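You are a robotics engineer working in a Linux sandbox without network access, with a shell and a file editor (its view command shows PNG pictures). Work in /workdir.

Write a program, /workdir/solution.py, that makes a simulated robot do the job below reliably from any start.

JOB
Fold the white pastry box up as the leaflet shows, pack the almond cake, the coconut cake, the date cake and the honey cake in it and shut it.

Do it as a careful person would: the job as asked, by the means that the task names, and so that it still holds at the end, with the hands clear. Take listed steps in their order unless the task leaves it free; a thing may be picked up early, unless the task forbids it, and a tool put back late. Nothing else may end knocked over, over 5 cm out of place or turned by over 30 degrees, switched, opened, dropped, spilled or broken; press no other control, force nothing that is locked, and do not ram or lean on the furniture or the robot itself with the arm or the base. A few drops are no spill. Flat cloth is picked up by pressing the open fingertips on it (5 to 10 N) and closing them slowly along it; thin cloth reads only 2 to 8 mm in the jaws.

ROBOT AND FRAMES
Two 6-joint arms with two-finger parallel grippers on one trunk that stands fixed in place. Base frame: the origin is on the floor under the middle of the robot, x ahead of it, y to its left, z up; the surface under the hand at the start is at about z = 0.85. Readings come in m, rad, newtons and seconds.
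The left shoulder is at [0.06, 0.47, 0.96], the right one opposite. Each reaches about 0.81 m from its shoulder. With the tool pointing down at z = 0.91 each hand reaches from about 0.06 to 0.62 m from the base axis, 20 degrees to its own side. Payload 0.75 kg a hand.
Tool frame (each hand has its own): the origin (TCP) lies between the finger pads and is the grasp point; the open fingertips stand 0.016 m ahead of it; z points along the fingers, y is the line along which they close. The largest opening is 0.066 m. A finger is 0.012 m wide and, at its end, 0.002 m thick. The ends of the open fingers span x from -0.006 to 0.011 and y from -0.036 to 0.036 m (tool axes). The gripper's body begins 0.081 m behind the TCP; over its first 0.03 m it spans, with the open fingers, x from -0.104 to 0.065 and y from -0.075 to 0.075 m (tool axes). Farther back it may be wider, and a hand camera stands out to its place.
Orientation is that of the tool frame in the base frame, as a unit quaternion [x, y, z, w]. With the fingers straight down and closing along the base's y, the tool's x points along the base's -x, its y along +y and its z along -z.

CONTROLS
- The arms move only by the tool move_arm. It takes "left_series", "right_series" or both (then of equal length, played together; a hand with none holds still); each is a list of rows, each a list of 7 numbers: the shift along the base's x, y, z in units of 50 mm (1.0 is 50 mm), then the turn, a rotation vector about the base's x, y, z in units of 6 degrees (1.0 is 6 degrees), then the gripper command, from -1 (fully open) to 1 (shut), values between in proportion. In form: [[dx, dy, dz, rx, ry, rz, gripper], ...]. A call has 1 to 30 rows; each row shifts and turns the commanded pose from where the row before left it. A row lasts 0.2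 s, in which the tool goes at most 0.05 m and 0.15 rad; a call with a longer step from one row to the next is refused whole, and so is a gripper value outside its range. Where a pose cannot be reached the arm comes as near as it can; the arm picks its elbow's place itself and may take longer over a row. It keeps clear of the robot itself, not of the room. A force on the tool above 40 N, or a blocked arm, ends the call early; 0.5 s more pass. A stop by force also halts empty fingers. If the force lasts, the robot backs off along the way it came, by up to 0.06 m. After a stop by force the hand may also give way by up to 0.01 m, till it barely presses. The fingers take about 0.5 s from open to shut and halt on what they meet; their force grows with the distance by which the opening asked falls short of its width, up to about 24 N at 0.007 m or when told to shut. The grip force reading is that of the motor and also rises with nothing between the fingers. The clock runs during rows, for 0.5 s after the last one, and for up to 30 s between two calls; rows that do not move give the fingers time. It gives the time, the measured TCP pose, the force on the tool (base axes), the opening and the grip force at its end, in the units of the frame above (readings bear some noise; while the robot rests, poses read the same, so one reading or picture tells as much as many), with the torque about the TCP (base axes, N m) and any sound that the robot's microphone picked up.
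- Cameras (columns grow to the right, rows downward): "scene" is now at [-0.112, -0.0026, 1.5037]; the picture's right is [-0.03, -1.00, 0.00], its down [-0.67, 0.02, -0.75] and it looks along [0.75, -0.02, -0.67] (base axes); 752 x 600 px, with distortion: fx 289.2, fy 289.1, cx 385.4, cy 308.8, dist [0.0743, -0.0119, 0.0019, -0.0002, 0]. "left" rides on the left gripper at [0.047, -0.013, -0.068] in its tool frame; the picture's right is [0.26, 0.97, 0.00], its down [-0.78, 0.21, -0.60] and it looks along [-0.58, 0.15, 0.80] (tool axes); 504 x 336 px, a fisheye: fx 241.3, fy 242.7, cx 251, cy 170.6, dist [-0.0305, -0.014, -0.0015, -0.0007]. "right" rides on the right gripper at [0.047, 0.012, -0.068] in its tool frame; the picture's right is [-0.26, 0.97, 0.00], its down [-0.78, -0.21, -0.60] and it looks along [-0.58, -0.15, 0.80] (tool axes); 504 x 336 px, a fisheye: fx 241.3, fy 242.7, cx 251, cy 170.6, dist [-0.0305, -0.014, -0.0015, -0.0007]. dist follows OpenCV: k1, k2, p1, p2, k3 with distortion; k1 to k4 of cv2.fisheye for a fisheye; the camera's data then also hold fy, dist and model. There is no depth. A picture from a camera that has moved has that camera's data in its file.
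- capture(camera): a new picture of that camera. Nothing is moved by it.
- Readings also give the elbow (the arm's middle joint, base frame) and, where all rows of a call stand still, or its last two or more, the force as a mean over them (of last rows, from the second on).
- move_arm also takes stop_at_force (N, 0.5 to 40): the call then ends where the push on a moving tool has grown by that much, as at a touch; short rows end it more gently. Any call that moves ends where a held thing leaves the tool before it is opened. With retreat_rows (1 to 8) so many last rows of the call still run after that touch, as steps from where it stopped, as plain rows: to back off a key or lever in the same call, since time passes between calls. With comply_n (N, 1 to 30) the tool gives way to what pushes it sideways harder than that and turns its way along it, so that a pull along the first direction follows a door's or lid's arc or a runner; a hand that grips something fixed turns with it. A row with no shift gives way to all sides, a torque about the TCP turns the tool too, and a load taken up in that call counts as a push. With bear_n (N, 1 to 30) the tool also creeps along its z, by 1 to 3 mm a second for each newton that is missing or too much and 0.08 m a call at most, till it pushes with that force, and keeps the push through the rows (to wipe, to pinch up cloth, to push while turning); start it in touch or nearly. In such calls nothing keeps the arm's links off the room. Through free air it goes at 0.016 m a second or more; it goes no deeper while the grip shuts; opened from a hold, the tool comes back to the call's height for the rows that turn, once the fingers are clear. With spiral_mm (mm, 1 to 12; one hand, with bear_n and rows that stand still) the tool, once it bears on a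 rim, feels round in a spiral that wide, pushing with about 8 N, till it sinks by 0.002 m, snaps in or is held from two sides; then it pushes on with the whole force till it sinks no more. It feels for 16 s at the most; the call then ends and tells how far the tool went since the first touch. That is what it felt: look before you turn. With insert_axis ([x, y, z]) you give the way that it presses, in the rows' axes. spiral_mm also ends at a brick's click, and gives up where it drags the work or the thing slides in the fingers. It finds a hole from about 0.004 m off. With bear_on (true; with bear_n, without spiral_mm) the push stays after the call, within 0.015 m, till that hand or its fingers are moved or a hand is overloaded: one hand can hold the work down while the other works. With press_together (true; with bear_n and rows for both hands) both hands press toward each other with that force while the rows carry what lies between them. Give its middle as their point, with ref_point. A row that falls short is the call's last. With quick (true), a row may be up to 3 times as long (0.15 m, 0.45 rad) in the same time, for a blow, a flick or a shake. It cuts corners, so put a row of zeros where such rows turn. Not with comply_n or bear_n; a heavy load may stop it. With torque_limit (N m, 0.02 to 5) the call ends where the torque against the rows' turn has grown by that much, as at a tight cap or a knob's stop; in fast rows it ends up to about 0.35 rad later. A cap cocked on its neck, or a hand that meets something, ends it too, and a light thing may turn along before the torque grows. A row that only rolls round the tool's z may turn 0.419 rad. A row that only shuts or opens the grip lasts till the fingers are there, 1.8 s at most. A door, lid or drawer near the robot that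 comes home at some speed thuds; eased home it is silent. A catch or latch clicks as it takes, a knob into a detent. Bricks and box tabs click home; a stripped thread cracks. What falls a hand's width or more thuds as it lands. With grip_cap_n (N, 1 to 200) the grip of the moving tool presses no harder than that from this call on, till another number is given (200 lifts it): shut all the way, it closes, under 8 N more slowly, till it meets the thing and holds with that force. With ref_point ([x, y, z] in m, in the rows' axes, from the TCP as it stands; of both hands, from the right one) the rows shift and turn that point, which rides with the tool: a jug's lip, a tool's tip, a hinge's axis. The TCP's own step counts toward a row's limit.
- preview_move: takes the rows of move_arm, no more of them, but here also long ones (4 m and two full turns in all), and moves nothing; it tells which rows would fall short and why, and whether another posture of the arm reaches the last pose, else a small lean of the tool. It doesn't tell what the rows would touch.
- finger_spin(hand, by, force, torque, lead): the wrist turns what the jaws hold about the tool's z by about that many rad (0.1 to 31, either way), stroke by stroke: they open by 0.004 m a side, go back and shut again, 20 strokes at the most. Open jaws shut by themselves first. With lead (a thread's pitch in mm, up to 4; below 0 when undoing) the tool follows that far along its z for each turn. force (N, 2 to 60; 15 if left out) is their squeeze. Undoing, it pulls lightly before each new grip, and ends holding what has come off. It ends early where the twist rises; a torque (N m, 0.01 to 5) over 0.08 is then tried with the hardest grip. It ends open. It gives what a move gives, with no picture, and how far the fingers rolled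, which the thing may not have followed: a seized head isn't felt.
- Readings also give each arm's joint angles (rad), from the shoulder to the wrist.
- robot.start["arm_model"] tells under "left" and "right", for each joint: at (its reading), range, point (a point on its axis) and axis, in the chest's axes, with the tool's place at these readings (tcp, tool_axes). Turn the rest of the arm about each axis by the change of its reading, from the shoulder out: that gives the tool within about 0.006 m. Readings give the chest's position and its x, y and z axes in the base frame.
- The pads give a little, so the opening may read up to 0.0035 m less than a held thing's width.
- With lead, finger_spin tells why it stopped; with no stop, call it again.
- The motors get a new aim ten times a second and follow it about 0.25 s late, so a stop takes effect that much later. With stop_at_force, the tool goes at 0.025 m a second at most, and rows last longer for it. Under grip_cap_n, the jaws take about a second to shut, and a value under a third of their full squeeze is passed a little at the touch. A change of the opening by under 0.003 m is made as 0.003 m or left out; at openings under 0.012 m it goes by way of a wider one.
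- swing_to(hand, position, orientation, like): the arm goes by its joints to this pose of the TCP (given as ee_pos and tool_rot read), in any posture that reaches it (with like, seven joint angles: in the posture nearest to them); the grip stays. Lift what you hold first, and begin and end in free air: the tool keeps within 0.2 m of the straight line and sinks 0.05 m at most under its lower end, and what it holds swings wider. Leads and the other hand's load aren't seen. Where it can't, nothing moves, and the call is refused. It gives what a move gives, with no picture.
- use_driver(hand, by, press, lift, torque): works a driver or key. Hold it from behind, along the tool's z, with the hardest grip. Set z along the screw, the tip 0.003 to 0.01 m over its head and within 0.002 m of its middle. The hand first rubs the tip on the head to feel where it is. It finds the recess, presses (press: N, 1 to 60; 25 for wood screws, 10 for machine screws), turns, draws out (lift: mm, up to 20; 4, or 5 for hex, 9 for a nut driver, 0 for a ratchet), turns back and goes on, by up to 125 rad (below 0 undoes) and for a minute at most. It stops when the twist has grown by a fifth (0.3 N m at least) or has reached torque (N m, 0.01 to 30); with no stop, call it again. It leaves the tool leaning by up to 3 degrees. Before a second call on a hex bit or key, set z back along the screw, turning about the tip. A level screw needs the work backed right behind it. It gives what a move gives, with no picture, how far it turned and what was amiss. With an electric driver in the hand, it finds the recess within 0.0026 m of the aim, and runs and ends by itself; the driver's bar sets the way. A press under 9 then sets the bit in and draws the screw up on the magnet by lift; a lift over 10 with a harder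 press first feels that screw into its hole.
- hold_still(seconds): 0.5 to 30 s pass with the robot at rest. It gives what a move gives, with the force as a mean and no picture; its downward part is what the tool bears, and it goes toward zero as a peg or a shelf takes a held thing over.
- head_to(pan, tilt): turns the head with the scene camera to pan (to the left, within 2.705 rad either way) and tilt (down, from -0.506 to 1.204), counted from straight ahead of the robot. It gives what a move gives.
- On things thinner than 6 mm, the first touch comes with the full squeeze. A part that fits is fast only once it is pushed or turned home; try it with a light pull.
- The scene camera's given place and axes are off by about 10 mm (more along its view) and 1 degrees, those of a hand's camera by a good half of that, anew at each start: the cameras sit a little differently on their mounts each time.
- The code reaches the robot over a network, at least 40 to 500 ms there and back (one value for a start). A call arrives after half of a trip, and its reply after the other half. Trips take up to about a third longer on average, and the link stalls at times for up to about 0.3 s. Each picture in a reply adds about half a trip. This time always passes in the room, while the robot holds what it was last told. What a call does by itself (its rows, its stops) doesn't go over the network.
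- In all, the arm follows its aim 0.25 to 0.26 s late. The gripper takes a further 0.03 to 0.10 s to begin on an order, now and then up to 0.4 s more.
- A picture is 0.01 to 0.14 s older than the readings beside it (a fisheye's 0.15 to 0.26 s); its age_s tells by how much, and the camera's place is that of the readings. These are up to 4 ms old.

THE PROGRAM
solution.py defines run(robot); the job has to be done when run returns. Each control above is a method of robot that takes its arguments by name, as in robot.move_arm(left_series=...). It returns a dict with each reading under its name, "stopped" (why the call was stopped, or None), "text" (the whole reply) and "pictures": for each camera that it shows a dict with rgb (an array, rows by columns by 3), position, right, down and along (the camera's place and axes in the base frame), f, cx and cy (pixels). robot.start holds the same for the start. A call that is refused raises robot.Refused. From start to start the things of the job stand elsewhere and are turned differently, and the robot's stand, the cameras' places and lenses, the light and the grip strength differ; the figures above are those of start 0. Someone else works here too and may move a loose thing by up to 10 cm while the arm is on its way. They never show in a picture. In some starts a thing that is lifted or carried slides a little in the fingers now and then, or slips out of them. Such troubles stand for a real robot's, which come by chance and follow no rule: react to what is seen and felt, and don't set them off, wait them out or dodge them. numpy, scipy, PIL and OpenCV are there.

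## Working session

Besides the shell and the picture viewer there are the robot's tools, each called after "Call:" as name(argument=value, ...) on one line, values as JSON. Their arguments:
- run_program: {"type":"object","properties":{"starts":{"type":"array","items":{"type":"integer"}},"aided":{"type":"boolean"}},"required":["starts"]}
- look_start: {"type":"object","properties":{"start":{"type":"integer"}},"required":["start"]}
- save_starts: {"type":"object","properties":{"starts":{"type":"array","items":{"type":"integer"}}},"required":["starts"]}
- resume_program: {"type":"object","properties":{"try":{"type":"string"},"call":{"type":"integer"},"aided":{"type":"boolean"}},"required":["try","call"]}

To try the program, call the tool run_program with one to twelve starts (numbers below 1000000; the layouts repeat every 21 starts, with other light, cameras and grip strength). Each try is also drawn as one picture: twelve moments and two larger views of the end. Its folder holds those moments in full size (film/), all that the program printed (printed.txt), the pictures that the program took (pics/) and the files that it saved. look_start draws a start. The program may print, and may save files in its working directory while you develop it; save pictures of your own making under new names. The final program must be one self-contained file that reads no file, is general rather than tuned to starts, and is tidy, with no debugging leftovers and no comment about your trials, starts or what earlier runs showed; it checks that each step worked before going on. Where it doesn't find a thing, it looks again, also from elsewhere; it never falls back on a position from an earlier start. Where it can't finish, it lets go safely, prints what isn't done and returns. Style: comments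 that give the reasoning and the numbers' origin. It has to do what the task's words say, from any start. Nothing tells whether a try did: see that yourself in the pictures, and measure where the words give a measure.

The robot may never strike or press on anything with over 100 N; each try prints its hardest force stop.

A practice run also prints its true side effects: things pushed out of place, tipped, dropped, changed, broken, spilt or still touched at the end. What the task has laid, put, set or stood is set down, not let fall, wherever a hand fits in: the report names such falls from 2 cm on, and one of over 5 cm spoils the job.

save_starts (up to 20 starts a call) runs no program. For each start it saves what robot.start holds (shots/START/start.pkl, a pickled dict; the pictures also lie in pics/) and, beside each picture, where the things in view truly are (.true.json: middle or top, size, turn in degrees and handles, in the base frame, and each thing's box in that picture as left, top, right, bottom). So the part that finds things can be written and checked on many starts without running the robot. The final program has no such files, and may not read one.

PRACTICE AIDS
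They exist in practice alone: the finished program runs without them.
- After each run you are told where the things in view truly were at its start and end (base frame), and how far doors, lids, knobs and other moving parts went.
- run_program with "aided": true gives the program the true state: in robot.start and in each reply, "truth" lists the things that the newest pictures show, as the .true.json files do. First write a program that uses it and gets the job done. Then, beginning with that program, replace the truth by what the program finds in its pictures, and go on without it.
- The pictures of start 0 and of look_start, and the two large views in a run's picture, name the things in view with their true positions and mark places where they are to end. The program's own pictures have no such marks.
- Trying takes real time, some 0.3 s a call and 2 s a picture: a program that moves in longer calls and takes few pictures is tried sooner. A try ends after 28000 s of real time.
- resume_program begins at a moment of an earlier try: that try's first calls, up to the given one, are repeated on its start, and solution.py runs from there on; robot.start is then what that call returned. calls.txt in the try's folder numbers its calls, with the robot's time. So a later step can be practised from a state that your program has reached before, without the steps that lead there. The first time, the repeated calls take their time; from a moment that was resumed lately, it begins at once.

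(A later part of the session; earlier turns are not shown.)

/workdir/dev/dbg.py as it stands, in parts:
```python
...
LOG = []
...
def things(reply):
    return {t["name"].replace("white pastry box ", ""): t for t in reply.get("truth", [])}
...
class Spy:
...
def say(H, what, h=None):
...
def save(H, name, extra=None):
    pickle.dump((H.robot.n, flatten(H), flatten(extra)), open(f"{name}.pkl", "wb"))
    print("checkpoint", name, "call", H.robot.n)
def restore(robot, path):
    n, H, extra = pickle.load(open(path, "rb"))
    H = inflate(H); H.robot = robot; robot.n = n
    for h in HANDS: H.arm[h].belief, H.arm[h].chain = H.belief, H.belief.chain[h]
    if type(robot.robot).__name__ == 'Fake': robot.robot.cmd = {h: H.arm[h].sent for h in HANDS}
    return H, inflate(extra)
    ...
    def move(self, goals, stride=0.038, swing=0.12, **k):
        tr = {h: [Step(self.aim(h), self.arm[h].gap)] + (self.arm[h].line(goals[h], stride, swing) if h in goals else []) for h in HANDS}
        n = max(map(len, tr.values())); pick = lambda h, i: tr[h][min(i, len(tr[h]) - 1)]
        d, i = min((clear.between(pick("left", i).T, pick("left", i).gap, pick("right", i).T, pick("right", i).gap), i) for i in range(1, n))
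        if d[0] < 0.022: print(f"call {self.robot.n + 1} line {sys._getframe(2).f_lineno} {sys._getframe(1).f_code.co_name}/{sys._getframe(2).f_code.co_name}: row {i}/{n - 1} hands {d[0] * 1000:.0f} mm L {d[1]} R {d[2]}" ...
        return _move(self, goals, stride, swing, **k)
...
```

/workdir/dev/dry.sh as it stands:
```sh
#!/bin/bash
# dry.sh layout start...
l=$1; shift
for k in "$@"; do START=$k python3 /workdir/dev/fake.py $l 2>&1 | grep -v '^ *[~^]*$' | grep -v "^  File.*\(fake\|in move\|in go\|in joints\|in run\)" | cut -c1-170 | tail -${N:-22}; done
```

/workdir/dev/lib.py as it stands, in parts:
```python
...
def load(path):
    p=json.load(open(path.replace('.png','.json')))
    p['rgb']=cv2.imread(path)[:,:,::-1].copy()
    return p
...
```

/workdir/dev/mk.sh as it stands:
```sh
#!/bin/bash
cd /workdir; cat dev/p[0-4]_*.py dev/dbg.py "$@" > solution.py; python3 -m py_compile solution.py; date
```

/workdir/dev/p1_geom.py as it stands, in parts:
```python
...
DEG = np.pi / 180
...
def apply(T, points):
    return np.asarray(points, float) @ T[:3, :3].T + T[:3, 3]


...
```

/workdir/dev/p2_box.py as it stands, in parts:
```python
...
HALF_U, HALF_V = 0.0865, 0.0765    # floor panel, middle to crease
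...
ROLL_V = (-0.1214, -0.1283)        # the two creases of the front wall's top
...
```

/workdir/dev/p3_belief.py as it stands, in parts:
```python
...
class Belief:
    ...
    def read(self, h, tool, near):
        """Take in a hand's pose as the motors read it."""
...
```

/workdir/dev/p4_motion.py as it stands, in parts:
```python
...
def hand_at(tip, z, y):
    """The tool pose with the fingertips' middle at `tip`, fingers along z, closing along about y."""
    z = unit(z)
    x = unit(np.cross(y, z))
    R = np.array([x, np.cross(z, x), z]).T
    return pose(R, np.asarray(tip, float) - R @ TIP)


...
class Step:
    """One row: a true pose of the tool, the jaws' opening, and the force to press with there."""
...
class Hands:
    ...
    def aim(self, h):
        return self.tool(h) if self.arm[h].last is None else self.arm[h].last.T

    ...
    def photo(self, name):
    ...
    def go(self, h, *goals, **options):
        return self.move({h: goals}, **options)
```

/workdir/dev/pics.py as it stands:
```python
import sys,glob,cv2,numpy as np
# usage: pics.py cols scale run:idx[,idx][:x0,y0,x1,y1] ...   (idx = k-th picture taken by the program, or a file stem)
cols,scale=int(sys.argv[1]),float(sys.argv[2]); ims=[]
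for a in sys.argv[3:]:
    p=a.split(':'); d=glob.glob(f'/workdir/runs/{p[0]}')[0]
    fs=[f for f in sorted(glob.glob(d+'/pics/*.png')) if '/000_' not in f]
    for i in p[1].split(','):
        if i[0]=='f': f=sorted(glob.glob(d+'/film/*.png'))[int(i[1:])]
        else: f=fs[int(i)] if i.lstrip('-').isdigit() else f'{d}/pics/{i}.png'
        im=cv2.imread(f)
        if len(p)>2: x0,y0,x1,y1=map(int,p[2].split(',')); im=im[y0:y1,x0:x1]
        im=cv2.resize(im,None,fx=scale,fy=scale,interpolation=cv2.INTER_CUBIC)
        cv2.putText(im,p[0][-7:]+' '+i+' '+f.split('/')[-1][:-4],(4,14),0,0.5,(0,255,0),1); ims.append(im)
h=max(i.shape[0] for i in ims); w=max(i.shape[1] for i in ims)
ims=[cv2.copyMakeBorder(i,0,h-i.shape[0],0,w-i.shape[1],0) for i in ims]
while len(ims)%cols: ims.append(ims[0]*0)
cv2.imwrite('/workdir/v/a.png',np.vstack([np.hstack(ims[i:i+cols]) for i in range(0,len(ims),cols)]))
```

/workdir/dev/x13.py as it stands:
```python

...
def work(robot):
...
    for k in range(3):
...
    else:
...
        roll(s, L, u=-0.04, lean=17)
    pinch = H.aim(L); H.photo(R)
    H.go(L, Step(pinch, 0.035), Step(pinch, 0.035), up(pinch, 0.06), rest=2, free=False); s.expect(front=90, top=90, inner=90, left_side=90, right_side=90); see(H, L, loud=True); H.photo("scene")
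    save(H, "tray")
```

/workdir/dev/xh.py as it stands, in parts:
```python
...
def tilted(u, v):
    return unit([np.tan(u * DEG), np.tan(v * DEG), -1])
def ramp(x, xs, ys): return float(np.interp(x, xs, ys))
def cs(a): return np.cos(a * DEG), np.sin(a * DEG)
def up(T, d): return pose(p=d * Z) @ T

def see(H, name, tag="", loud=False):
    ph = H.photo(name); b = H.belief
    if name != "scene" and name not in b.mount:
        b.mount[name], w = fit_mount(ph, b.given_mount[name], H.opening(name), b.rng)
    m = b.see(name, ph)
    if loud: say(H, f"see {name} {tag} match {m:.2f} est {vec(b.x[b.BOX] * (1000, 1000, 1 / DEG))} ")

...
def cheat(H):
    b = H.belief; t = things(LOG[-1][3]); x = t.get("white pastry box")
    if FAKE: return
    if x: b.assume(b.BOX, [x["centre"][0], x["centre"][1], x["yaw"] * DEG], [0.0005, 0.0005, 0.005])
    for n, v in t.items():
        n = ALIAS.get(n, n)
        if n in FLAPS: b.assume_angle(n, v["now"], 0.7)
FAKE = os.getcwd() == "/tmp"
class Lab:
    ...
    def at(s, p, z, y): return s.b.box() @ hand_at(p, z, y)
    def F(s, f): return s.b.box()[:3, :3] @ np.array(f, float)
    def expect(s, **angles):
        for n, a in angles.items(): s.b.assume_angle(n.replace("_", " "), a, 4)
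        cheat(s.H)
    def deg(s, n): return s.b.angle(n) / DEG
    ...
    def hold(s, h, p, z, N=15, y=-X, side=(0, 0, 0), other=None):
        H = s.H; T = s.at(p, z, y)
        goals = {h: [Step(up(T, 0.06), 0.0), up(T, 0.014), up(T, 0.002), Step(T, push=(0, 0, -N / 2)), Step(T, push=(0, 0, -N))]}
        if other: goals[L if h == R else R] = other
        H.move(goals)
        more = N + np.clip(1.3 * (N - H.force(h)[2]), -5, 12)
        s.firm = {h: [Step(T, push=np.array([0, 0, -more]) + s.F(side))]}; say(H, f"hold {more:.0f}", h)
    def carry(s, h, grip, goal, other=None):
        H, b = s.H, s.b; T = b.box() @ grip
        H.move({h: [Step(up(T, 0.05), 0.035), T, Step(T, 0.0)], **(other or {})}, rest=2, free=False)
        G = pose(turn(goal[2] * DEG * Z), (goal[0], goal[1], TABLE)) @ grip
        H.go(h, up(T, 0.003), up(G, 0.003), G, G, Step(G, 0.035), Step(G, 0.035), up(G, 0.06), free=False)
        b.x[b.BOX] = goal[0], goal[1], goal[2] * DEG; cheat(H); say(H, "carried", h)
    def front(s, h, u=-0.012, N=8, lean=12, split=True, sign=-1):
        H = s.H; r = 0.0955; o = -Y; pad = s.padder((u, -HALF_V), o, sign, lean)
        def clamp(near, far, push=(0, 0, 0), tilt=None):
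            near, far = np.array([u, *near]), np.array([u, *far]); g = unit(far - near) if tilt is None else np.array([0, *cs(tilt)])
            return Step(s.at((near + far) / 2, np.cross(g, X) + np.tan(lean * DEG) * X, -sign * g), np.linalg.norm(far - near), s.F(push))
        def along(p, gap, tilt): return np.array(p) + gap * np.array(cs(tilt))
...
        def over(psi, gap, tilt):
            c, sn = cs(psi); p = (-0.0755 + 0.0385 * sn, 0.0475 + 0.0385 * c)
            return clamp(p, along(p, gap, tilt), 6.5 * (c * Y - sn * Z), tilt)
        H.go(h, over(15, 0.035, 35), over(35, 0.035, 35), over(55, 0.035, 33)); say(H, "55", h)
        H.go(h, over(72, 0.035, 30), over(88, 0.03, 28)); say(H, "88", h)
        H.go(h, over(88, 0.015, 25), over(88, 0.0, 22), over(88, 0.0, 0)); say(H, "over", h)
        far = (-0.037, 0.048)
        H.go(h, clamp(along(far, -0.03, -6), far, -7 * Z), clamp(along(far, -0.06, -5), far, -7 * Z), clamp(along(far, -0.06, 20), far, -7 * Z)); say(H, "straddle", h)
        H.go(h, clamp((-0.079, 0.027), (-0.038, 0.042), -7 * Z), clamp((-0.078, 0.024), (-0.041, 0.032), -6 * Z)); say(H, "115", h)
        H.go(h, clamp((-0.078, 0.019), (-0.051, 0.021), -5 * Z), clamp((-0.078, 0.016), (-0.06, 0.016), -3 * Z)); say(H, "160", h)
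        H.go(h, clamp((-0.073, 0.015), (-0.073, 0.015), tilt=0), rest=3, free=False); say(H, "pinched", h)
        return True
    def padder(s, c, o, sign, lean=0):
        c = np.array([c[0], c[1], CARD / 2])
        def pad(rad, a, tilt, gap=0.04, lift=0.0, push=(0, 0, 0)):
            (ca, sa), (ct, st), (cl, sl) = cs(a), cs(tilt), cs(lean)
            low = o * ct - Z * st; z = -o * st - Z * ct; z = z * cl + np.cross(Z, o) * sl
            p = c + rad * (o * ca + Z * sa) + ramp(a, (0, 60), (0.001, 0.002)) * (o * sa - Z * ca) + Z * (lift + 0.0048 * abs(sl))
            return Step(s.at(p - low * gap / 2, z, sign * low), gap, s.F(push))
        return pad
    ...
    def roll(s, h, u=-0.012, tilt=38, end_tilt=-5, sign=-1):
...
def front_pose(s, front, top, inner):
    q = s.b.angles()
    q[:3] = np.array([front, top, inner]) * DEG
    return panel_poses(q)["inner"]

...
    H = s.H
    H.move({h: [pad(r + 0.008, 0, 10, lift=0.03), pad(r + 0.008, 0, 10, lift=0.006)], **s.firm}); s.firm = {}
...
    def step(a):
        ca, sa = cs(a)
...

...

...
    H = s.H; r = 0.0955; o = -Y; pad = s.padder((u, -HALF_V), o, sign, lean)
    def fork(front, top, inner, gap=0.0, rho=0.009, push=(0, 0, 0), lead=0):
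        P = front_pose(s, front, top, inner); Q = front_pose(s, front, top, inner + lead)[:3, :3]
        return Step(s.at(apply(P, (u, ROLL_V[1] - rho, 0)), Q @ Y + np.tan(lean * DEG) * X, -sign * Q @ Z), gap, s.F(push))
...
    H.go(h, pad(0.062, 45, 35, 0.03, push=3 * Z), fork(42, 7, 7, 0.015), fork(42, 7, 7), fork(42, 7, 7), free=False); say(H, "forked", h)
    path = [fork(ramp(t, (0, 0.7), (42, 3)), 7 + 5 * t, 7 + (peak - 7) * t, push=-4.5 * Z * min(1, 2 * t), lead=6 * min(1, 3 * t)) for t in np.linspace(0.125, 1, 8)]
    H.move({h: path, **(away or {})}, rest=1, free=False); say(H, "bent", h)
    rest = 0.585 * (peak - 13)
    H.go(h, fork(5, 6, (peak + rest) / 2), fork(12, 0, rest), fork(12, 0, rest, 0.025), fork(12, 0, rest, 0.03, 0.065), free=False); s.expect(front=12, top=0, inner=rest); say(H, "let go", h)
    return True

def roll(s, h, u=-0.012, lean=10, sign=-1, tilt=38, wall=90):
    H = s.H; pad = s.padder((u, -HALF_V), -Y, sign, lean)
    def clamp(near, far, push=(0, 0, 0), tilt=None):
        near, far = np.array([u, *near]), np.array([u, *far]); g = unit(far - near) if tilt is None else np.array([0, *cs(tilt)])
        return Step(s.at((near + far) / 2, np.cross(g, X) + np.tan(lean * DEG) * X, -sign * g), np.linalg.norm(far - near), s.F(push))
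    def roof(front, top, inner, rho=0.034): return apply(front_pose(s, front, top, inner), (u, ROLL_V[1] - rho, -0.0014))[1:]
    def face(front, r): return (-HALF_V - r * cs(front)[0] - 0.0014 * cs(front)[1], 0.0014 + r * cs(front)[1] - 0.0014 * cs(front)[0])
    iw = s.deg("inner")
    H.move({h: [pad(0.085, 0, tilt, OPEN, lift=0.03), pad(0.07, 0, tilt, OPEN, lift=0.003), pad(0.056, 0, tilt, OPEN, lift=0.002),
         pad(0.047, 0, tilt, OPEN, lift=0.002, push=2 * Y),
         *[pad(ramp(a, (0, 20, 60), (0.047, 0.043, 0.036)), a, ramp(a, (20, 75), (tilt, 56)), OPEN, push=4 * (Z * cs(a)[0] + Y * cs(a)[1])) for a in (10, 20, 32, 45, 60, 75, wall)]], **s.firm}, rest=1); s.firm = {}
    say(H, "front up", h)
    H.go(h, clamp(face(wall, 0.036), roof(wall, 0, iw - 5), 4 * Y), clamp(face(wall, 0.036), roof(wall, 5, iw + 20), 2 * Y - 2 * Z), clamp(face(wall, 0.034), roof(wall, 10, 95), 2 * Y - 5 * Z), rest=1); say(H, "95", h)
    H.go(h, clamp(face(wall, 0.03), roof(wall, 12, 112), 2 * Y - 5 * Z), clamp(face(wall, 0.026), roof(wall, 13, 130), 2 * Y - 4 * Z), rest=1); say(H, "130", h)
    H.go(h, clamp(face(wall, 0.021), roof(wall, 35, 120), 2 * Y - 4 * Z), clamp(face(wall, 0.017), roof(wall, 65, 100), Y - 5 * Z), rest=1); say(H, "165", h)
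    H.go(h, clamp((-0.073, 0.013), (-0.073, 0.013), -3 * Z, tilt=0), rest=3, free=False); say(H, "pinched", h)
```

View /workdir/v/a.png

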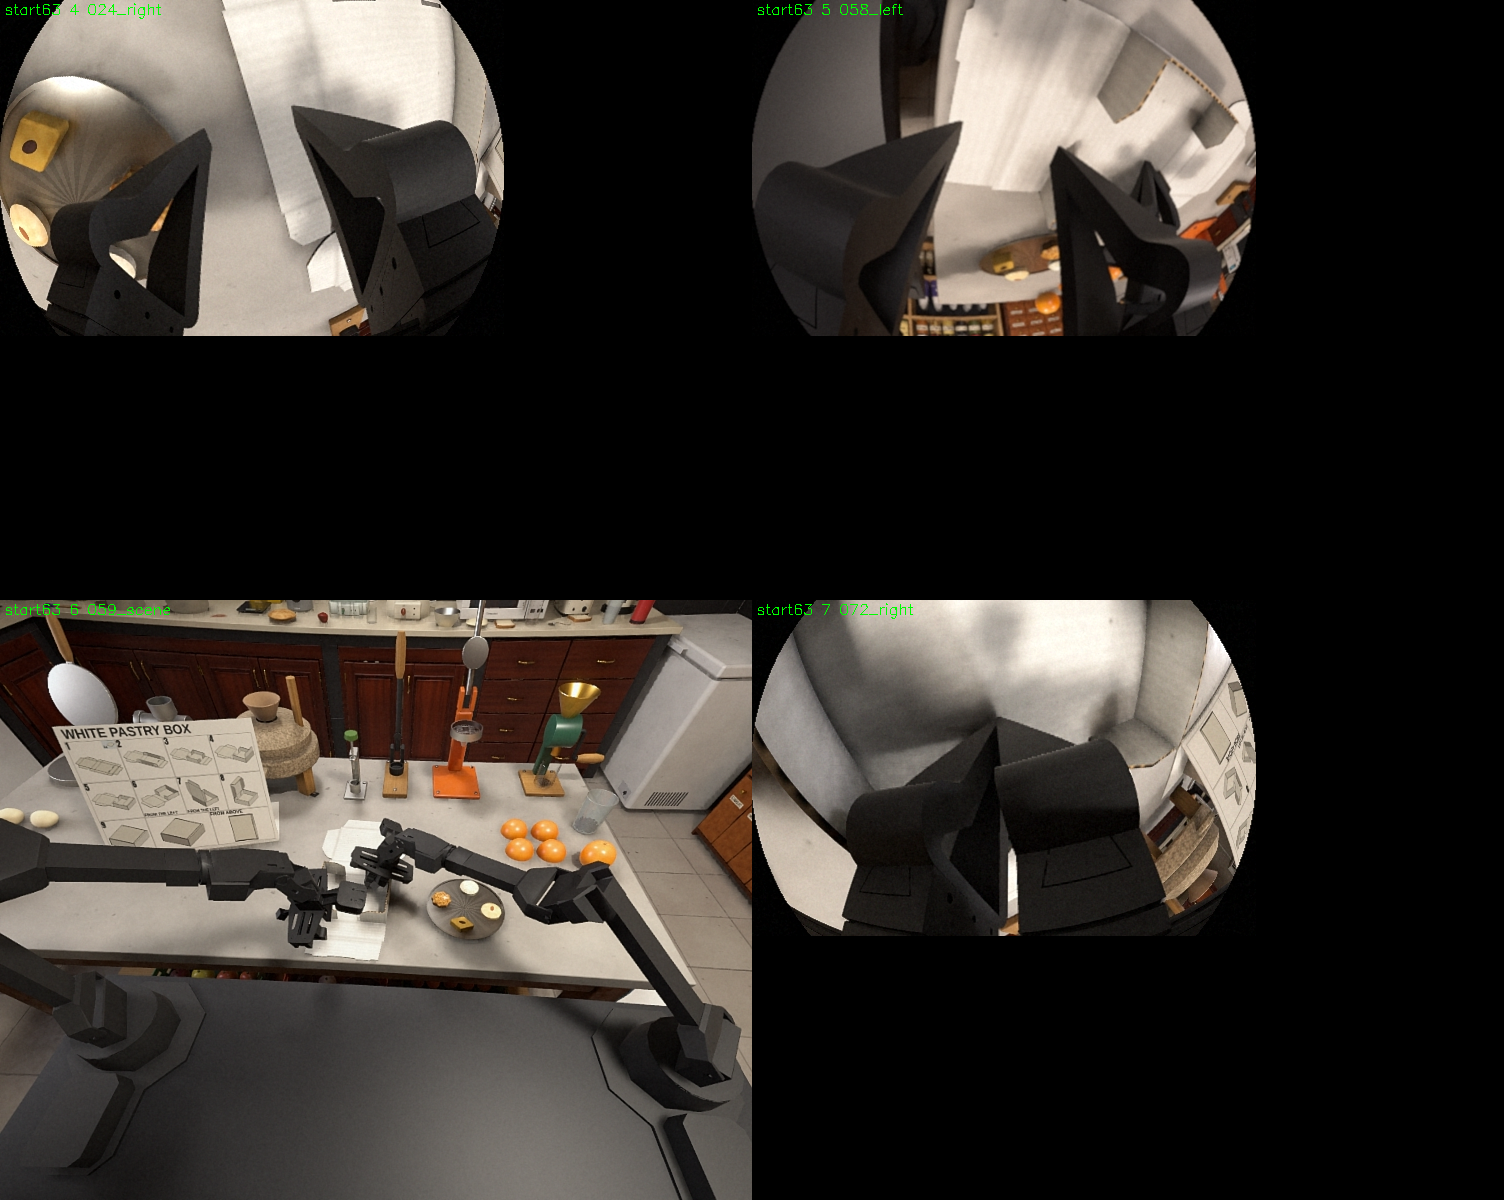

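```bash
cd /workdir; python3 - <<'E'
s=open('dev/xh.py').read()
a=s.index("def precrease("); b=s.index("def roll(s, h, u=-0.012, lean=10")
new='''def flick(s, h, pad, r, o, N, top=35):
    H = s.H
    H.move({h: [pad(r + 0.008, 0, 10, lift=0.03), pad(r + 0.008, 0, 10, lift=0.006)], **s.firm}); s.firm = {}
    H.go(h, pad(r + 0.007, 0, 10, push=-5 * Z), pad(r + 0.007, 0, 10, push=-10 * Z), rest=1); say(H, "down", h)
    H.go(h, pad(r + 0.002, 0, 10, push=-9 * Z - 4 * o), pad(r, 0, 10, push=-8 * Z - 0.7 * N * o), pad(r, 0, 10, push=-6 * Z - N * o), rest=1); say(H, "edge", h)
    def step(a):
        ca, sa = cs(a)
        return pad(r - ramp(a, (10, 35), (0, 0.003)), a, 10, push=-N * (o * ca + Z * sa) + ramp(a, (0, 8), (0, 2.5)) * (Z * ca - o * sa))
    H.go(h, *map(step, [0, 3, 7, 12] + list(np.arange(18, top + 1, 7)))); say(H, "lifted", h)
    H.go(h, pad(r + 0.015, top, 15), pad(r + 0.012, 10, 30, 0.03), free=False); say(H, "set")

def scoop(s, h, pad, r, o, arc):
    s.H.go(h, pad(r + 0.01, 0, 40, 0.03, lift=0.006), pad(r + 0.006, 0, 40, 0.03, push=-3 * Z), pad(r - 0.012, 0, 40, 0.03, push=-3 * Z - 2 * o),
           *[pad(r - ramp(a, (0, 25), (0.016, 0.022)), a, 40, 0.03, push=2.5 * (Z * cs(a)[0] - o * cs(a)[1])) for a in arc]); say(s.H, "scooped", h)

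def precrease(s, h, u=-0.012, lean=10, peak=105, sign=-1, away=None):
    H = s.H; r = 0.0955; o = -Y; pad = s.padder((u, -HALF_V), o, sign, lean)
    def fork(front, top, inner, gap=0.0, rho=0.009, push=(0, 0, 0), lead=0):
        P = front_pose(s, front, top, inner); Q = front_pose(s, front, top, inner + lead)[:3, :3]
        return Step(s.at(apply(P, (u, ROLL_V[1] - rho, 0)), Q @ Y + np.tan(lean * DEG) * X, -sign * Q @ Z), gap, s.F(push))
    scoop(s, h, pad, r, o, (6, 15, 28, 40))
    if not FAKE and things(LOG[-1][3]).get("front wall", {}).get("now", 0) < 15: return False
    H.go(h, pad(0.062, 45, 35, 0.03, push=3 * Z), fork(42, 7, 7, 0.015), fork(42, 7, 7), fork(42, 7, 7), free=False); say(H, "forked", h)
    path = [fork(ramp(t, (0, 0.7), (42, 3)), 7 + 5 * t, 7 + (peak - 7) * t, push=-4.5 * Z * min(1, 2 * t), lead=6 * min(1, 3 * t)) for t in np.linspace(0.125, 1, 8)]
    H.move({h: path, **(away or {})}, rest=1, free=False); say(H, "bent", h)
    rest = 0.585 * (peak - 13)
    H.go(h, fork(5, 6, (peak + rest) / 2), fork(12, 0, rest), fork(12, 0, rest, 0.025), fork(12, 0, rest, 0.03, 0.065), free=False); s.expect(front=12, top=0, inner=rest); say(H, "let go", h)
    return True

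'''
s=s[:a]+new+s[b:]
a=s.index("        H.move({h: [pad(r + 0.008, 0, 10, lift=0.03), pad(r + 0.008, 0, 10, lift=0.006)], **s.firm}); s.firm = {}\n        rows = [pad(r + 0.007, 0, 10, push=-4 * Z)")
b=s.index("        def over(psi, gap, tilt):")
s=s[:a]+'''        scoop(s, h, pad, r, o, (6, 15, 28, 40))
        if not FAKE and things(LOG[-1][3]).get("front wall", {}).get("now", 0) < 15: return False
        H.go(h, *[pad(0.0835, a, 35, 0.035, push=2.5 * (Z * cs(a)[0] - o * cs(a)[1])) for a in (52, 64, 76, 88)]); say(H, "88", h)
'''+s[b:]
open('dev/xh.py','w').write(s)
open('dev/x13.py','w').write('''
MODE = "continuous"
def work(robot):
    H, _ = restore(robot, "/workdir/runs/020_start63/ears.pkl"); s = Lab(H); b, at = s.b, s.at
    grip = hand_at((-HALF_U, 0.0, 0.028), -Z, -X)
    H.move({R: [up(H.aim(R), 0.07), at((0.14, 0.02, 0.09), tilted(-30, 0), -X)], L: [up(H.aim(L), 0.01), at((-0.10, -0.1, 0.08), tilted(10, 0), -X)]})
    s.carry(L, grip, (0.43, 0.10, -90))
    s.hold(R, (0.024, 0.04, 0.0035), tilted(-28, 17), 24, other=[Step(at((-0.10, -0.13, 0.08), tilted(10, 10), -X), 0.04), at((-0.03, -0.16, 0.06), tilted(10, 10), Y)])
    for k in range(3):
        flick(s, L, s.padder((-0.03, -HALF_V), -Y, -1, 10), 0.0955, -Y, 13); s.expect(front=10)
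        if 2 * s.deg("front") + s.deg("top") + s.deg("inner") > 10: break
    save(H, "set")
    if MODE == "continuous":
        if not s.front(L, u=-0.04, lean=17): return
    else:
        if not precrease(s, L, u=-0.03, away={R: [up(H.aim(R), 0.06), at((0.10, 0.05, 0.09), tilted(-30, 10), -X)]}): return
        s.hold(R, (0.024, 0.048, 0.0035), tilted(-28, 17), 18)
        roll(s, L, u=-0.04, lean=17)
    pinch = H.aim(L); H.photo(R)
    H.go(L, Step(pinch, 0.035), Step(pinch, 0.035), up(pinch, 0.06), rest=2, free=False); s.expect(front=90, top=90, inner=90, left_side=90, right_side=90); see(H, L, loud=True); H.photo("scene")
    save(H, "tray")
''')
E
dev/mk.sh dev/xh.py dev/x13.py; FROM=runs/020_start63:43 dev/dry.sh 0 63
```

```text
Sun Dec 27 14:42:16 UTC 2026
checkpoint set call 52
checkpoint tray call 65
end: call 65 time 142
```

Call:
resume_program(try="020_start63", call=43, aided=true)

```text
start 63: the program ran to its end; ended at 132 s after 10 calls; force stops 1, the hardest at 40 N; side effects: cake box is still touched; picture: runs/021_start63/film.png
truly, at the start (base frame, m): white pastry box middle [0.41, 0.189, 0.851], turned -94.0 degrees; almond cake middle [0.371, -0.217, 0.864], turned -14.0 degrees; white pastry box inside top [0.412, 0.189, 0.853], turned -94.0 degrees; coconut cake middle [0.443, -0.173, 0.864], turned -104.0 degrees; date cake middle [0.327, -0.145, 0.863], turned -104.0 degrees; honey cake middle [0.399, -0.101, 0.863], turned -14.0 degrees; white pastry box right front ear middle [0.301, 0.088, 0.851], turned to -0.0 degrees (shut 90.0, open 0.0); white pastry box front wall middle [0.311, 0.196, 0.851], turned to -0.0 degrees (shut 90.0, open 0.0); white pastry box wall top middle [0.285, 0.198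, 0.851], turned to -0.0 degrees (shut 90.0, open 0.0); white pastry box inner wall middle [0.26, 0.2, 0.851], turned to -0.0 degrees (shut 90.0, open 0.0); white pastry box right side middle [0.402, 0.08, 0.851], turned to 0.0 degrees (shut 90.0, open 0.0); white pastry box left front ear middle [0.316, 0.305, 0.851], turned to -0.0 degrees (shut 90.0, open 0.0); white pastry box left side middle [0.418, 0.298, 0.851], turned to 0.0 degrees (shut 90.0, open 0.0); white pastry box right back ear middle [0.5, 0.073, 0.851], turned to 0.0 degrees (shut 90.0, open 0.0); white pastry box back wall middle [0.509, 0.182, 0.851], turned to -0.0 degrees (shut 90.0, open 0.0); cake salver middle [0.385, -0.159, 0.853], turned -59.0 degrees
truly, at the end (base frame, m): white pastry box middle [0.425, 0.102, 0.851], turned -92.0 degrees; almond cake middle [0.371, -0.217, 0.864], turned -14.0 degrees; white pastry box inside top [0.427, 0.102, 0.853], turned -92.0 degrees; coconut cake middle [0.443, -0.173, 0.864], turned -104.0 degrees; date cake middle [0.327, -0.145, 0.863], turned -104.0 degrees; honey cake middle [0.399, -0.101, 0.863], turned -14.0 degrees; white pastry box inner wall middle [0.275, 0.108, 0.858], turned to 0.8 degrees (shut 90.0, open 0.0); white pastry box right back ear middle [0.495, 0.039, 0.873], turned to 92.1 degrees (shut 90.0, open 0.0); white pastry box wall top middle [0.3, 0.107, 0.852], turned to 11.9 degrees (shut 90.0, open 0.0); white pastry box right side middle [0.422, 0.016, 0.874], turned to 91.9 degrees (shut 90.0, open 0.0); white pastry box back wall middle [0.524, 0.098, 0.851], turned to 0.0 degrees (shut 90.0, open 0.0); white pastry box front wall middle [0.326, 0.106, 0.852], turned to 0.0 degrees (shut 90.0, open 0.0); white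 pastry box left back ear middle [0.5, 0.16, 0.874], turned to 92.2 degrees (shut 90.0, open 0.0); white pastry box left front ear middle [0.355, 0.163, 0.874], turned to 92.0 degrees (shut 90.0, open 0.0); white pastry box right front ear middle [0.35, 0.048, 0.873], turned to 90.7 degrees (shut 90.0, open 0.0); white pastry box left side middle [0.429, 0.189, 0.874], turned to 89.8 degrees (shut 90.0, open 0.0)
truly, parts that move: white pastry box right front ear turns from 90 (shut) to 0 (open) degrees: -0 at the start, -77.1 to 172 on the way, 90.7 at the end; white pastry box front wall turns from 90 (shut) to 0 (open) degrees: -0 at the start, -0 to 6.8 on the way, 0 at the end; white pastry box wall top turns from 90 (shut) to 0 (open) degrees: -0 at the start, -0.1 to 35.1 on the way, 11.9 at the end; white pastry box inner wall turns from 90 (shut) to 0 (open) degrees: -0 at the start, -0 to 16.4 on the way, 0.8 at the end; white pastry box right side turns from 90 (shut) to 0 (open) degrees: 0 at the start, 0 to 160.4 on the way, 91.9 at the end; white pastry box left front ear turns from 90 (shut) to 0 (open) degrees: -0 at the start, -78.9 to 172 on the way, 92 at the end; white pastry box left side turns from 90 (shut) to 0 (open) degrees: 0 at the start, 0 to 161.3 on the way, 89.8 at the end; white pastry box right back ear turns from 90 (shut) to 0 (open) degrees: 0 at the start, -77 to 172 on the way, 92.1 at the end
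checkpoint set call 52
```

```bash
cd /workdir; cat > dev/o.sh <<'E'
#!/bin/bash
# o.sh run : short form of out.txt
cut -c1-220 /workdir/runs/$1/out.txt | sed -E 's/ gf [0-9.]+//; s/ (lbe|rbe|lfe|rfe|ls|rs)=(89|9[0-2])//g'
E
chmod +x dev/o.sh; dev/o.sh $(ls runs | tail -1)
```

```text
[46 t=116] carried tip -84.2,6.7,85.6 off -1.5,0.1,-2.4 F 1,0,-4 op 35.0 box 422,104,-91 
[47 t=120] hold 33 tip 23.5,39.4,1.9 off -0.5,-0.6,-1.6 F -7,6,17 op 0.0 box 422,104,-91 
[49 t=123] down tip -31.8,-162.0,4.5 off -1.8,-2.7,-0.2 F -2,-3,12 op 40.1 box 422,104,-91 
[50 t=125] edge tip -32.9,-151.2,4.5 off -2.9,1.1,-0.2 F -5,-14,0 op 42.3 box 424,102,-92 
[51 t=127] lifted tip -32.7,-127.4,54.3 off -2.7,8.9,0.7 F 1,-7,0 op 41.1 box 425,102,-92 fw=7 iw=16 wt=35 
[52 t=129] set box 425,102,-92 wt=12 
[53 t=131] scooped tip -37.9,-162.3,12.3 off 0.0,0.0,0.0 F 1,1,0 op 29.8 box 425,102,-92 wt=12 ['stopped in row 6 (left hand): the force on the tool passed its limit a']
```

```bash
cd /workdir; python3 - <<'E'
import pickle,numpy as np
np.set_printoptions(precision=2,suppress=True,linewidth=200)
log=pickle.load(open('runs/021_start63/log.pkl','rb'))
n,a,kw,r=log[-1]; print(np.array(kw['left_series'])); print(r['text'][:900]); print(log[-2][3]['left_joint angles'],log[-2][3]['left_ee_pos'])
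E
python3 dev/pics.py 2 1 021_start63:f-2,f-1
```

```text
[[ 0.07  0.13  0.01 -0.61 -1.   -0.34  0.12]
 [ 0.06  0.14 -0.1  -0.47 -0.97 -0.35  0.12]
 [ 0.14  0.09 -0.27  0.18  0.07  0.12  0.12]
 [ 0.46 -0.08  0.11 -0.1  -0.11  0.01  0.12]
 [ 0.09 -0.08  0.35 -0.23 -0.06 -0.05  0.12]
 [ 0.08  0.02  0.23  0.02  0.02  0.02  0.12]
 [ 0.16  0.02  0.29  0.01  0.04 -0.    0.12]
 [ 0.16  0.01  0.25 -0.    0.04 -0.01  0.12]]
time: 131.3
left_ee_pos: [0.2667, 0.1597, 0.8745]
left_tool_rot: [0.67, 0.65, 0.139, 0.331]
left_ft_force: [1.4, -0.8, 0.5]
left_moment: [-0.12, 0.01, -0.05]
left_opening: 0.0288
left_finger_force: 0.1
left_joint angles: [1.258, 0.073, 0.0, 2.382, -1.319, 0.55, 0.787]
left_elbow: [0.085, 0.3929, 1.2549]
right_ee_pos: [0.4606, 0.0724, 0.8692]
right_tool_rot: [-0.055, 0.961, 0.225, 0.153]
right_ft_force: [1.4, 2.3, 2.9]
right_moment: [-0.06, 0.15, 0.02]
right_opening: 0.0
right_finger_force: 21.5
right_joint angles: [0.916, 0.923, 0.0, 0.829, 0.08, 0.843, 0.763]
right_elbow: [0.2268, -0.2519, 1.093]
left joints allow a turn about the tool's z of: [3.84, -2.269]
chest position: [-0.0, -0.0002, 0.9601]
chest axes: [[1.0, 0.0, 0.0001], [0.0, 1.0, 0.0001], [-0.0001, -0.0001, 1.0]]
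head pan, tilt: [0.061, 0.918]
stops so far: 1, the hardest at 40 N
stopped in row 6 (left hand): the force on the
[1.253, 0.075, 0.0, 2.189, -0.675, 0.696, 0.218] [0.2507, 0.1462, 0.8885]
```

View /workdir/v/a.png

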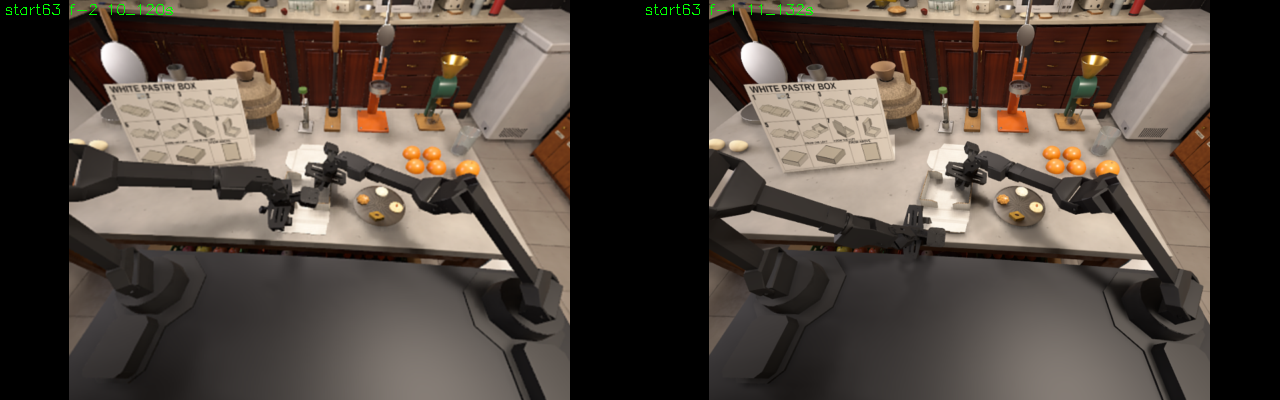

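```bash
cd /workdir; tail -4 runs/021_start63/calls.txt | cut -c1-150; python3 - <<'E'
s=open('dev/xh.py').read()
s=s.replace("""s.H.go(h, pad(r + 0.01, 0, 40, 0.03, lift=0.006), pad(r + 0.006, 0, 40, 0.03, push=-3 * Z), pad(r - 0.012, 0, 40, 0.03, push=-3 * Z - 2 * o),
           *[pad(r - ramp(a, (0, 25), (0.016, 0.022)), a, 40, 0.03,""","""s.H.go(h, pad(r + 0.012, 0, 38, 0.03, lift=0.008), pad(r + 0.008, 0, 38, 0.03, lift=0.003), pad(r - 0.008, 0, 38, 0.03, lift=0.003, push=-2 * o)); say(s.H, "under", h)
    s.H.go(h, *[pad(r - ramp(a, (0, 25), (0.014, 0.022)), a, 38, 0.03,""")
open('dev/xh.py','w').write(s)
open('dev/x13.py','w').write('''
MODE = "continuous"
def work(robot):
    H, _ = restore(robot, "/workdir/runs/021_start63/set.pkl"); s = Lab(H); b, at = s.b, s.at; s.firm = {}
    if MODE == "continuous":
        if not s.front(L, u=-0.04, lean=17): return
    else:
        if not precrease(s, L, u=-0.03, away={R: [up(H.aim(R), 0.06), at((0.10, 0.05, 0.09), tilted(-30, 10), -X)]}): return
        s.hold(R, (0.024, 0.048, 0.0035), tilted(-28, 17), 18)
        roll(s, L, u=-0.04, lean=17)
    pinch = H.aim(L); H.photo(R)
    H.go(L, Step(pinch, 0.035), Step(pinch, 0.035), up(pinch, 0.06), rest=2, free=False); s.expect(front=90, top=90, inner=90, left_side=90, right_side=90); see(H, L, loud=True); H.photo("scene")
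    save(H, "tray")
''')
E
dev/mk.sh dev/xh.py dev/x13.py; FROM=runs/021_start63:52 dev/dry.sh 0 63
```

```text
50 125.0 s move_arm
51 127.4 s move_arm
52 129.2 s move_arm
53 131.3 s move_arm
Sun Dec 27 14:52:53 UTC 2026
checkpoint tray call 66
end: call 66 time 147
```

Call:
resume_program(try="021_start63", call=52, aided=true)

```text
start 63: the program ran to its end; ended at 152 s after 14 calls; force stops 1, the hardest at 44 N; side effects: cake box is still touched; picture: runs/022_start63/film.png
truly, at the start (base frame, m): white pastry box middle [0.41, 0.189, 0.851], turned -94.0 degrees; almond cake middle [0.371, -0.217, 0.864], turned -14.0 degrees; white pastry box inside top [0.412, 0.189, 0.853], turned -94.0 degrees; coconut cake middle [0.443, -0.173, 0.864], turned -104.0 degrees; date cake middle [0.327, -0.145, 0.863], turned -104.0 degrees; honey cake middle [0.399, -0.101, 0.863], turned -14.0 degrees; white pastry box right front ear middle [0.301, 0.088, 0.851], turned to -0.0 degrees (shut 90.0, open 0.0); white pastry box front wall middle [0.311, 0.196, 0.851], turned to -0.0 degrees (shut 90.0, open 0.0); white pastry box wall top middle [0.285, 0.198, 0.851], turned to -0.0 degrees (shut 90.0, open 0.0); white pastry box inner wall middle [0.26, 0.2, 0.851], turned to -0.0 degrees (shut 90.0, open 0.0); white pastry box right side middle [0.402, 0.08, 0.851], turned to 0.0 degrees (shut 90.0, open 0.0); white pastry box left front ear middle [0.316, 0.305, 0.851], turned to -0.0 degrees (shut 90.0, open 0.0); white pastry box left side middle [0.418, 0.298, 0.851], turned to 0.0 degrees (shut 90.0, open 0.0); white pastry box right back ear middle [0.5, 0.073, 0.851], turned to 0.0 degrees (shut 90.0, open 0.0); white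 pastry box back wall middle [0.509, 0.182, 0.851], turned to -0.0 degrees (shut 90.0, open 0.0); cake salver middle [0.385, -0.159, 0.853], turned -59.0 degrees
truly, at the end (base frame, m): white pastry box middle [0.458, 0.083, 0.851], turned -98.0 degrees; almond cake middle [0.371, -0.217, 0.864], turned -14.0 degrees; white pastry box inside top [0.46, 0.083, 0.853], turned -98.0 degrees; coconut cake middle [0.443, -0.173, 0.864], turned -104.0 degrees; date cake middle [0.327, -0.145, 0.863], turned -104.0 degrees; honey cake middle [0.399, -0.101, 0.863], turned -14.0 degrees; white pastry box inner wall middle [0.359, 0.096, 0.909], turned to 3.8 degrees (shut 90.0, open 0.0); white pastry box right side middle [0.447, -0.002, 0.874], turned to 91.8 degrees (shut 90.0, open 0.0); white pastry box right back ear middle [0.522, 0.013, 0.873], turned to 91.8 degrees (shut 90.0, open 0.0); white pastry box wall top middle [0.35, 0.097, 0.885], turned to 65.4 degrees (shut 90.0, open 0.0); white pastry box left front ear middle [0.393, 0.149, 0.873], turned to 88.3 degrees (shut 90.0, open 0.0); white pastry box back wall middle [0.557, 0.07, 0.851], turned to 0.0 degrees (shut 90.0, open 0.0); white pastry box front wall middle [0.366, 0.095, 0.867], turned to 41.8 degrees (shut 90.0, open 0.0); white pastry box left back ear middle [0.538, 0.133, 0.873], turned to 91.9 degrees (shut 90.0, open 0.0); white pastry box right front ear middle [0.378, 0.036, 0.873], turned to 88.4 degrees (shut 90.0, open 0.0); white pastry box left side middle [0.47, 0.168, 0.874], turned to 91.6 degrees (shut 90.0, open 0.0)
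truly, parts that move: white pastry box right front ear turns from 90 (shut) to 0 (open) degrees: -0 at the start, -0 to 95.5 on the way, 88.4 at the end; white pastry box front wall turns from 90 (shut) to 0 (open) degrees: -0 at the start, -0 to 90.7 on the way, 41.8 at the end; white pastry box wall top turns from 90 (shut) to 0 (open) degrees: -0 at the start, -0 to 116.9 on the way, 65.4 at the end; white pastry box inner wall turns from 90 (shut) to 0 (open) degrees: -0 at the start, -0 to 16.4 on the way, 3.8 at the end; white pastry box right side turns from 90 (shut) to 0 (open) degrees: 0 at the start, 0 to 92 on the way, 91.8 at the end; white pastry box left front ear turns from 90 (shut) to 0 (open) degrees: -0 at the start, -0 to 102.7 on the way, 88.3 at the end; white pastry box left side turns from 90 (shut) to 0 (open) degrees: 0 at the start, 0 to 92 on the way, 91.6 at the end; white pastry box right back ear turns from 90 (shut) to 0 (open) degrees: 0 at the start, 0 to 92.1 on the way, 91.8 at the end
checkpoint tray call 66
```

```bash
cd /workdir; dev/o.sh $(ls runs | tail -1)
```

```text
[53 t=131] under tip -40.3,-152.0,13.7 off -0.3,0.1,-0.4 F -3,-3,1 op 30.5 box 425,102,-92 iw=3 wt=13 
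[54 t=133] scooped tip -37.6,-124.1,55.5 off 2.4,-2.0,-2.5 F -2,-5,-4 op 30.8 box 425,102,-92 fw=25 iw=9 wt=26 
[55 t=135] 88 tip -39.4,-65.9,95.7 off 0.6,1.2,-0.5 F -3,-5,-2 op 35.3 box 425,102,-92 fw=76 iw=7 wt=24 
[56 t=136] 55 tip -38.6,-34.1,88.1 off 1.4,-4.8,9.0 F -14,-21,20 op 35.9 box 427,99,-93 fw=91 iw=10 wt=31 
[57 t=138] 88 tip -34.5,-26.8,87.3 off 0.0,0.0,0.0 F 1,1,3 op 29.8 box 436,93,-95 fw=91 iw=10 wt=31 ['stopped in row 2 (left hand): the force on the tool passed its limit a'
[58 t=140] over tip -39.0,-36.6,55.2 off 1.0,0.5,6.4 F -2,-4,2 op 0.0 box 440,92,-97 fw=56 iw=13 wt=96 
[59 t=142] straddle tip -40.8,-65.5,43.4 off -0.8,-0.3,5.7 F 3,5,1 op 60.3 box 440,92,-97 fw=58 iw=10 wt=98 
[60 t=144] 115 tip -36.3,-57.8,45.1 off 3.7,1.7,17.1 F -6,-8,13 op 38.2 box 447,89,-97 fw=59 iw=11 lfe=102 rfe=94 wt=100 
[61 t=146] 160 tip -35.7,-55.4,47.2 off 4.3,13.6,31.2 F -6,-6,21 op 17.6 box 448,88,-97 fw=59 iw=10 lfe=103 rfe=96 wt=101 
[62 t=147] pinched tip -37.2,-68.8,36.6 off 2.8,4.2,21.6 F -3,0,12 op 0.0 box 448,88,-97 fw=24 iw=9 lfe=87 rfe=88 wt=117 
[65 t=150] see left  match 0.66 est 458.1,82.9,-97.9  box 458,83,-98 fw=42 iw=4 lfe=88 rfe=88 wt=65 
```

```bash
cd /workdir; python3 - <<'E'
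import pickle,numpy as np
log=pickle.load(open('runs/022_start63/log.pkl','rb'))
for n,a,kw,r in log[:10]: print(n,r['right_ee_pos'],r['right_ft_force'],r['left_ee_pos'],r['left_ft_force'],r['left_moment'],r['left_joint angles'])
E
ls runs/022_start63/film; python3 dev/pics.py 3 2 022_start63:f2,f3,f4,f5,f6,f7:150,90,400,290
```

```text
53 [0.4608, 0.0718, 0.8685] [6.5, 8.5, 21.6] [0.2767, 0.1617, 0.8759] [-3.1, 3.5, 1.0] [0.01, 0.04, 0.1] [1.208, 0.068, 0.0, 2.361, -1.237, 0.517, 0.684]
54 [0.4608, 0.0717, 0.8685] [6.6, 6.8, 20.7] [0.3021, 0.1584, 0.9162] [-4.5, 2.1, -4.1] [-0.05, 0.07, -0.03] [1.117, -0.01, 0.0, 2.267, -0.953, 0.52, 0.29]
55 [0.4607, 0.0717, 0.8685] [7.1, 7.0, 21.6] [0.3573, 0.1572, 0.9559] [-4.6, 3.3, -1.5] [0.06, 0.07, 0.08] [0.929, -0.005, 0.0, 2.077, -0.518, 0.541, -0.281]
56 [0.4633, 0.069, 0.868] [6.7, 4.3, 21.9] [0.389, 0.1552, 0.9489] [-21.0, 14.6, 19.5] [0.41, 0.49, 0.0] [0.84, 0.07, 0.0, 1.997, -0.365, 0.511, -0.483]
57 [0.4711, 0.0624, 0.8695] [1.7, -0.8, 1.1] [0.3961, 0.1502, 0.9488] [1.0, -1.4, 3.1] [0.13, 0.15, 0.0] [0.812, 0.098, 0.0, 1.951, -0.234, 0.529, -0.611]
58 [0.4732, 0.0615, 0.8697] [0.9, 0.5, 1.0] [0.3915, 0.1479, 0.9252] [-3.5, 2.6, 2.1] [0.05, -0.06, 0.07] [0.649, 0.302, 0.0, 1.663, 0.339, 1.016, -1.03]
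59 [0.4729, 0.0617, 0.8698] [0.7, 1.1, 0.1] [0.3591, 0.1547, 0.9077] [5.0, -3.3, 1.1] [0.06, -0.09, -0.01] [0.817, 0.131, 0.0, 2.004, -0.023, 0.579, -0.716]
60 [0.4721, 0.0623, 0.8695] [0.7, 0.4, 0.5] [0.3675, 0.1484, 0.9115] [-7.8, 6.4, 12.7] [0.09, -0.33, 0.1] [0.759, 0.178, 0.0, 1.911, 0.175, 0.689, -0.904]
61 [0.4718, 0.0625, 0.8694] [1.4, -0.1, 0.3] [0.3724, 0.1459, 0.9166] [-6.0, 6.2, 21.1] [0.17, -0.31, 0.11] [0.684, 0.239, 0.0, 1.798, 0.361, 0.874, -1.028]
62 [0.4716, 0.0627, 0.8694] [0.9, 0.0, 0.0] [0.3595, 0.1472, 0.9061] [-1.3, 3.6, 10.9] [0.09, -0.04, 0.05] [0.698, 0.243, 0.0, 1.827, 0.365, 0.876, -1.014]
00_104s.png
01_113s.png
02_113s.png
03_120s.png
04_127s.png
05_135s.png
06_135s.png
07_142s.png
08_150s.png
09_152s.png
10_152s.png
11_152s.png
```

View /workdir/v/a.png

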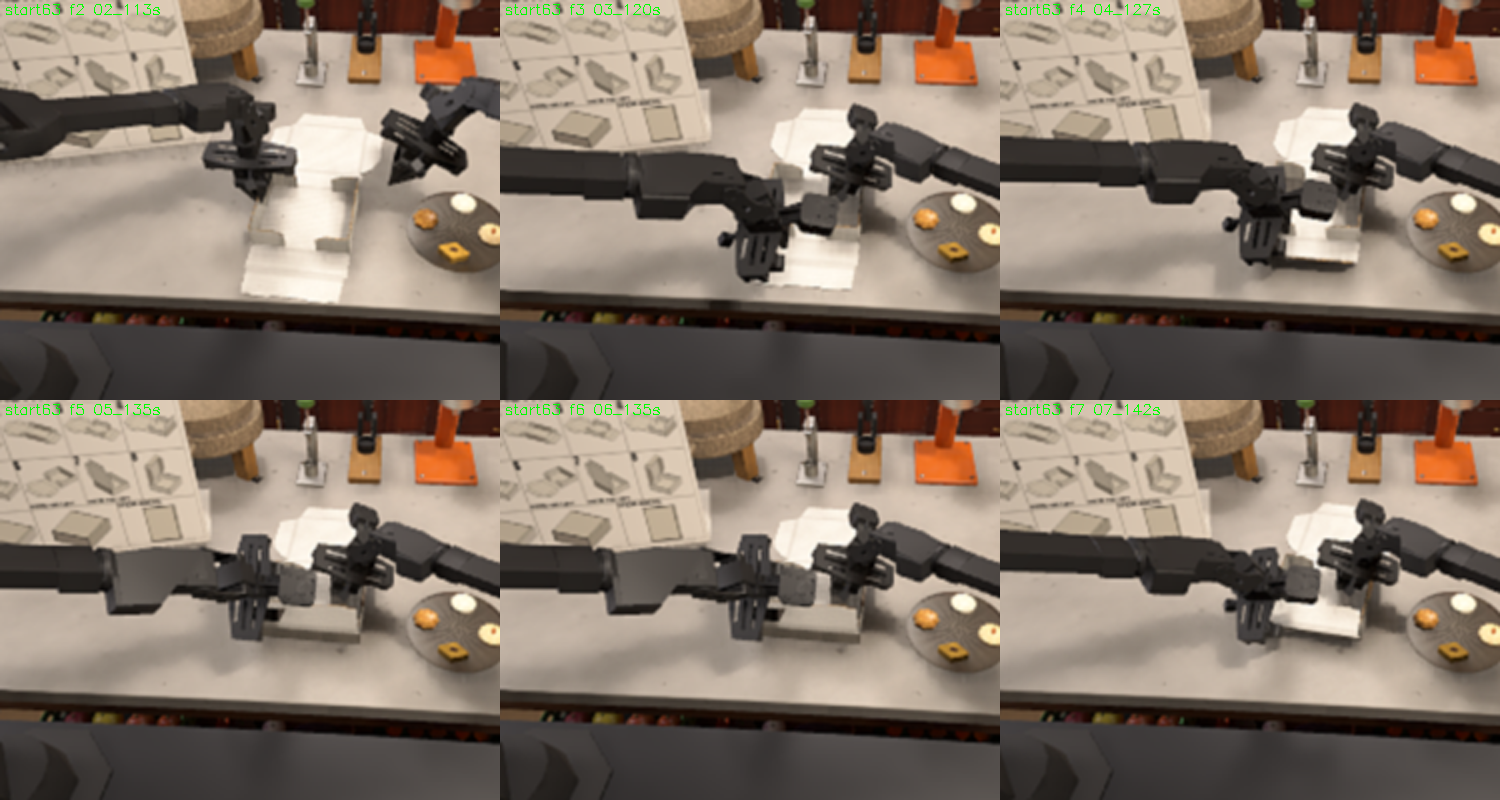

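```bash
cd /workdir; cat > dev/x13.py <<'E'

MODE = "continuous"
def work(robot):
    H, _ = restore(robot, "/workdir/runs/021_start63/set.pkl"); s = Lab(H); b, at = s.b, s.at; s.firm = {}
    H.move({R: [up(H.aim(R), 0.07), at((0.13, -0.05, 0.09), tilted(-30, 10), -X), Step(at((0.07, -0.16, 0.06), tilted(-20, 10), -Y), 0.03)],
            L: [Step(up(H.aim(L), 0.06), 0.0), at((-0.13, -0.1, 0.09), tilted(15, 10), Y), at((-0.10, 0.03, 0.09), tilted(20, 0), -X)]}, rest=2); cheat(H); see(H, R, loud=True)
    s.hold(L, (-0.024, 0.045, 0.0035), tilted(20, -5), 24)
    H.move(s.firm); s.firm = {}
    if MODE == "continuous":
        if not s.front(R, u=0.035, lean=-18, sign=1): return
    else:
        if not precrease(s, R, u=0.035, lean=-18, sign=1): return
        roll(s, R, u=0.035, lean=-18, sign=1)
    pinch = H.aim(R); H.photo(L)
    H.go(R, Step(pinch, 0.035), Step(pinch, 0.035), up(pinch, 0.06), rest=2, free=False); s.expect(front=90, top=90, inner=90, left_side=90, right_side=90); see(H, R, loud=True); H.photo("scene")
    save(H, "tray")
E
dev/mk.sh dev/xh.py dev/x13.py; FROM=runs/021_start63:52 dev/dry.sh 0 63
```

```text
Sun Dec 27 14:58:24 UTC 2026
call 63 line 879 go/front: row 1/6 hands 20 mm L bar R bar
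call 65 line 881 go/front: row 3/3 hands 21 mm L bar R bar
checkpoint tray call 70
end: call 70 time 156
```

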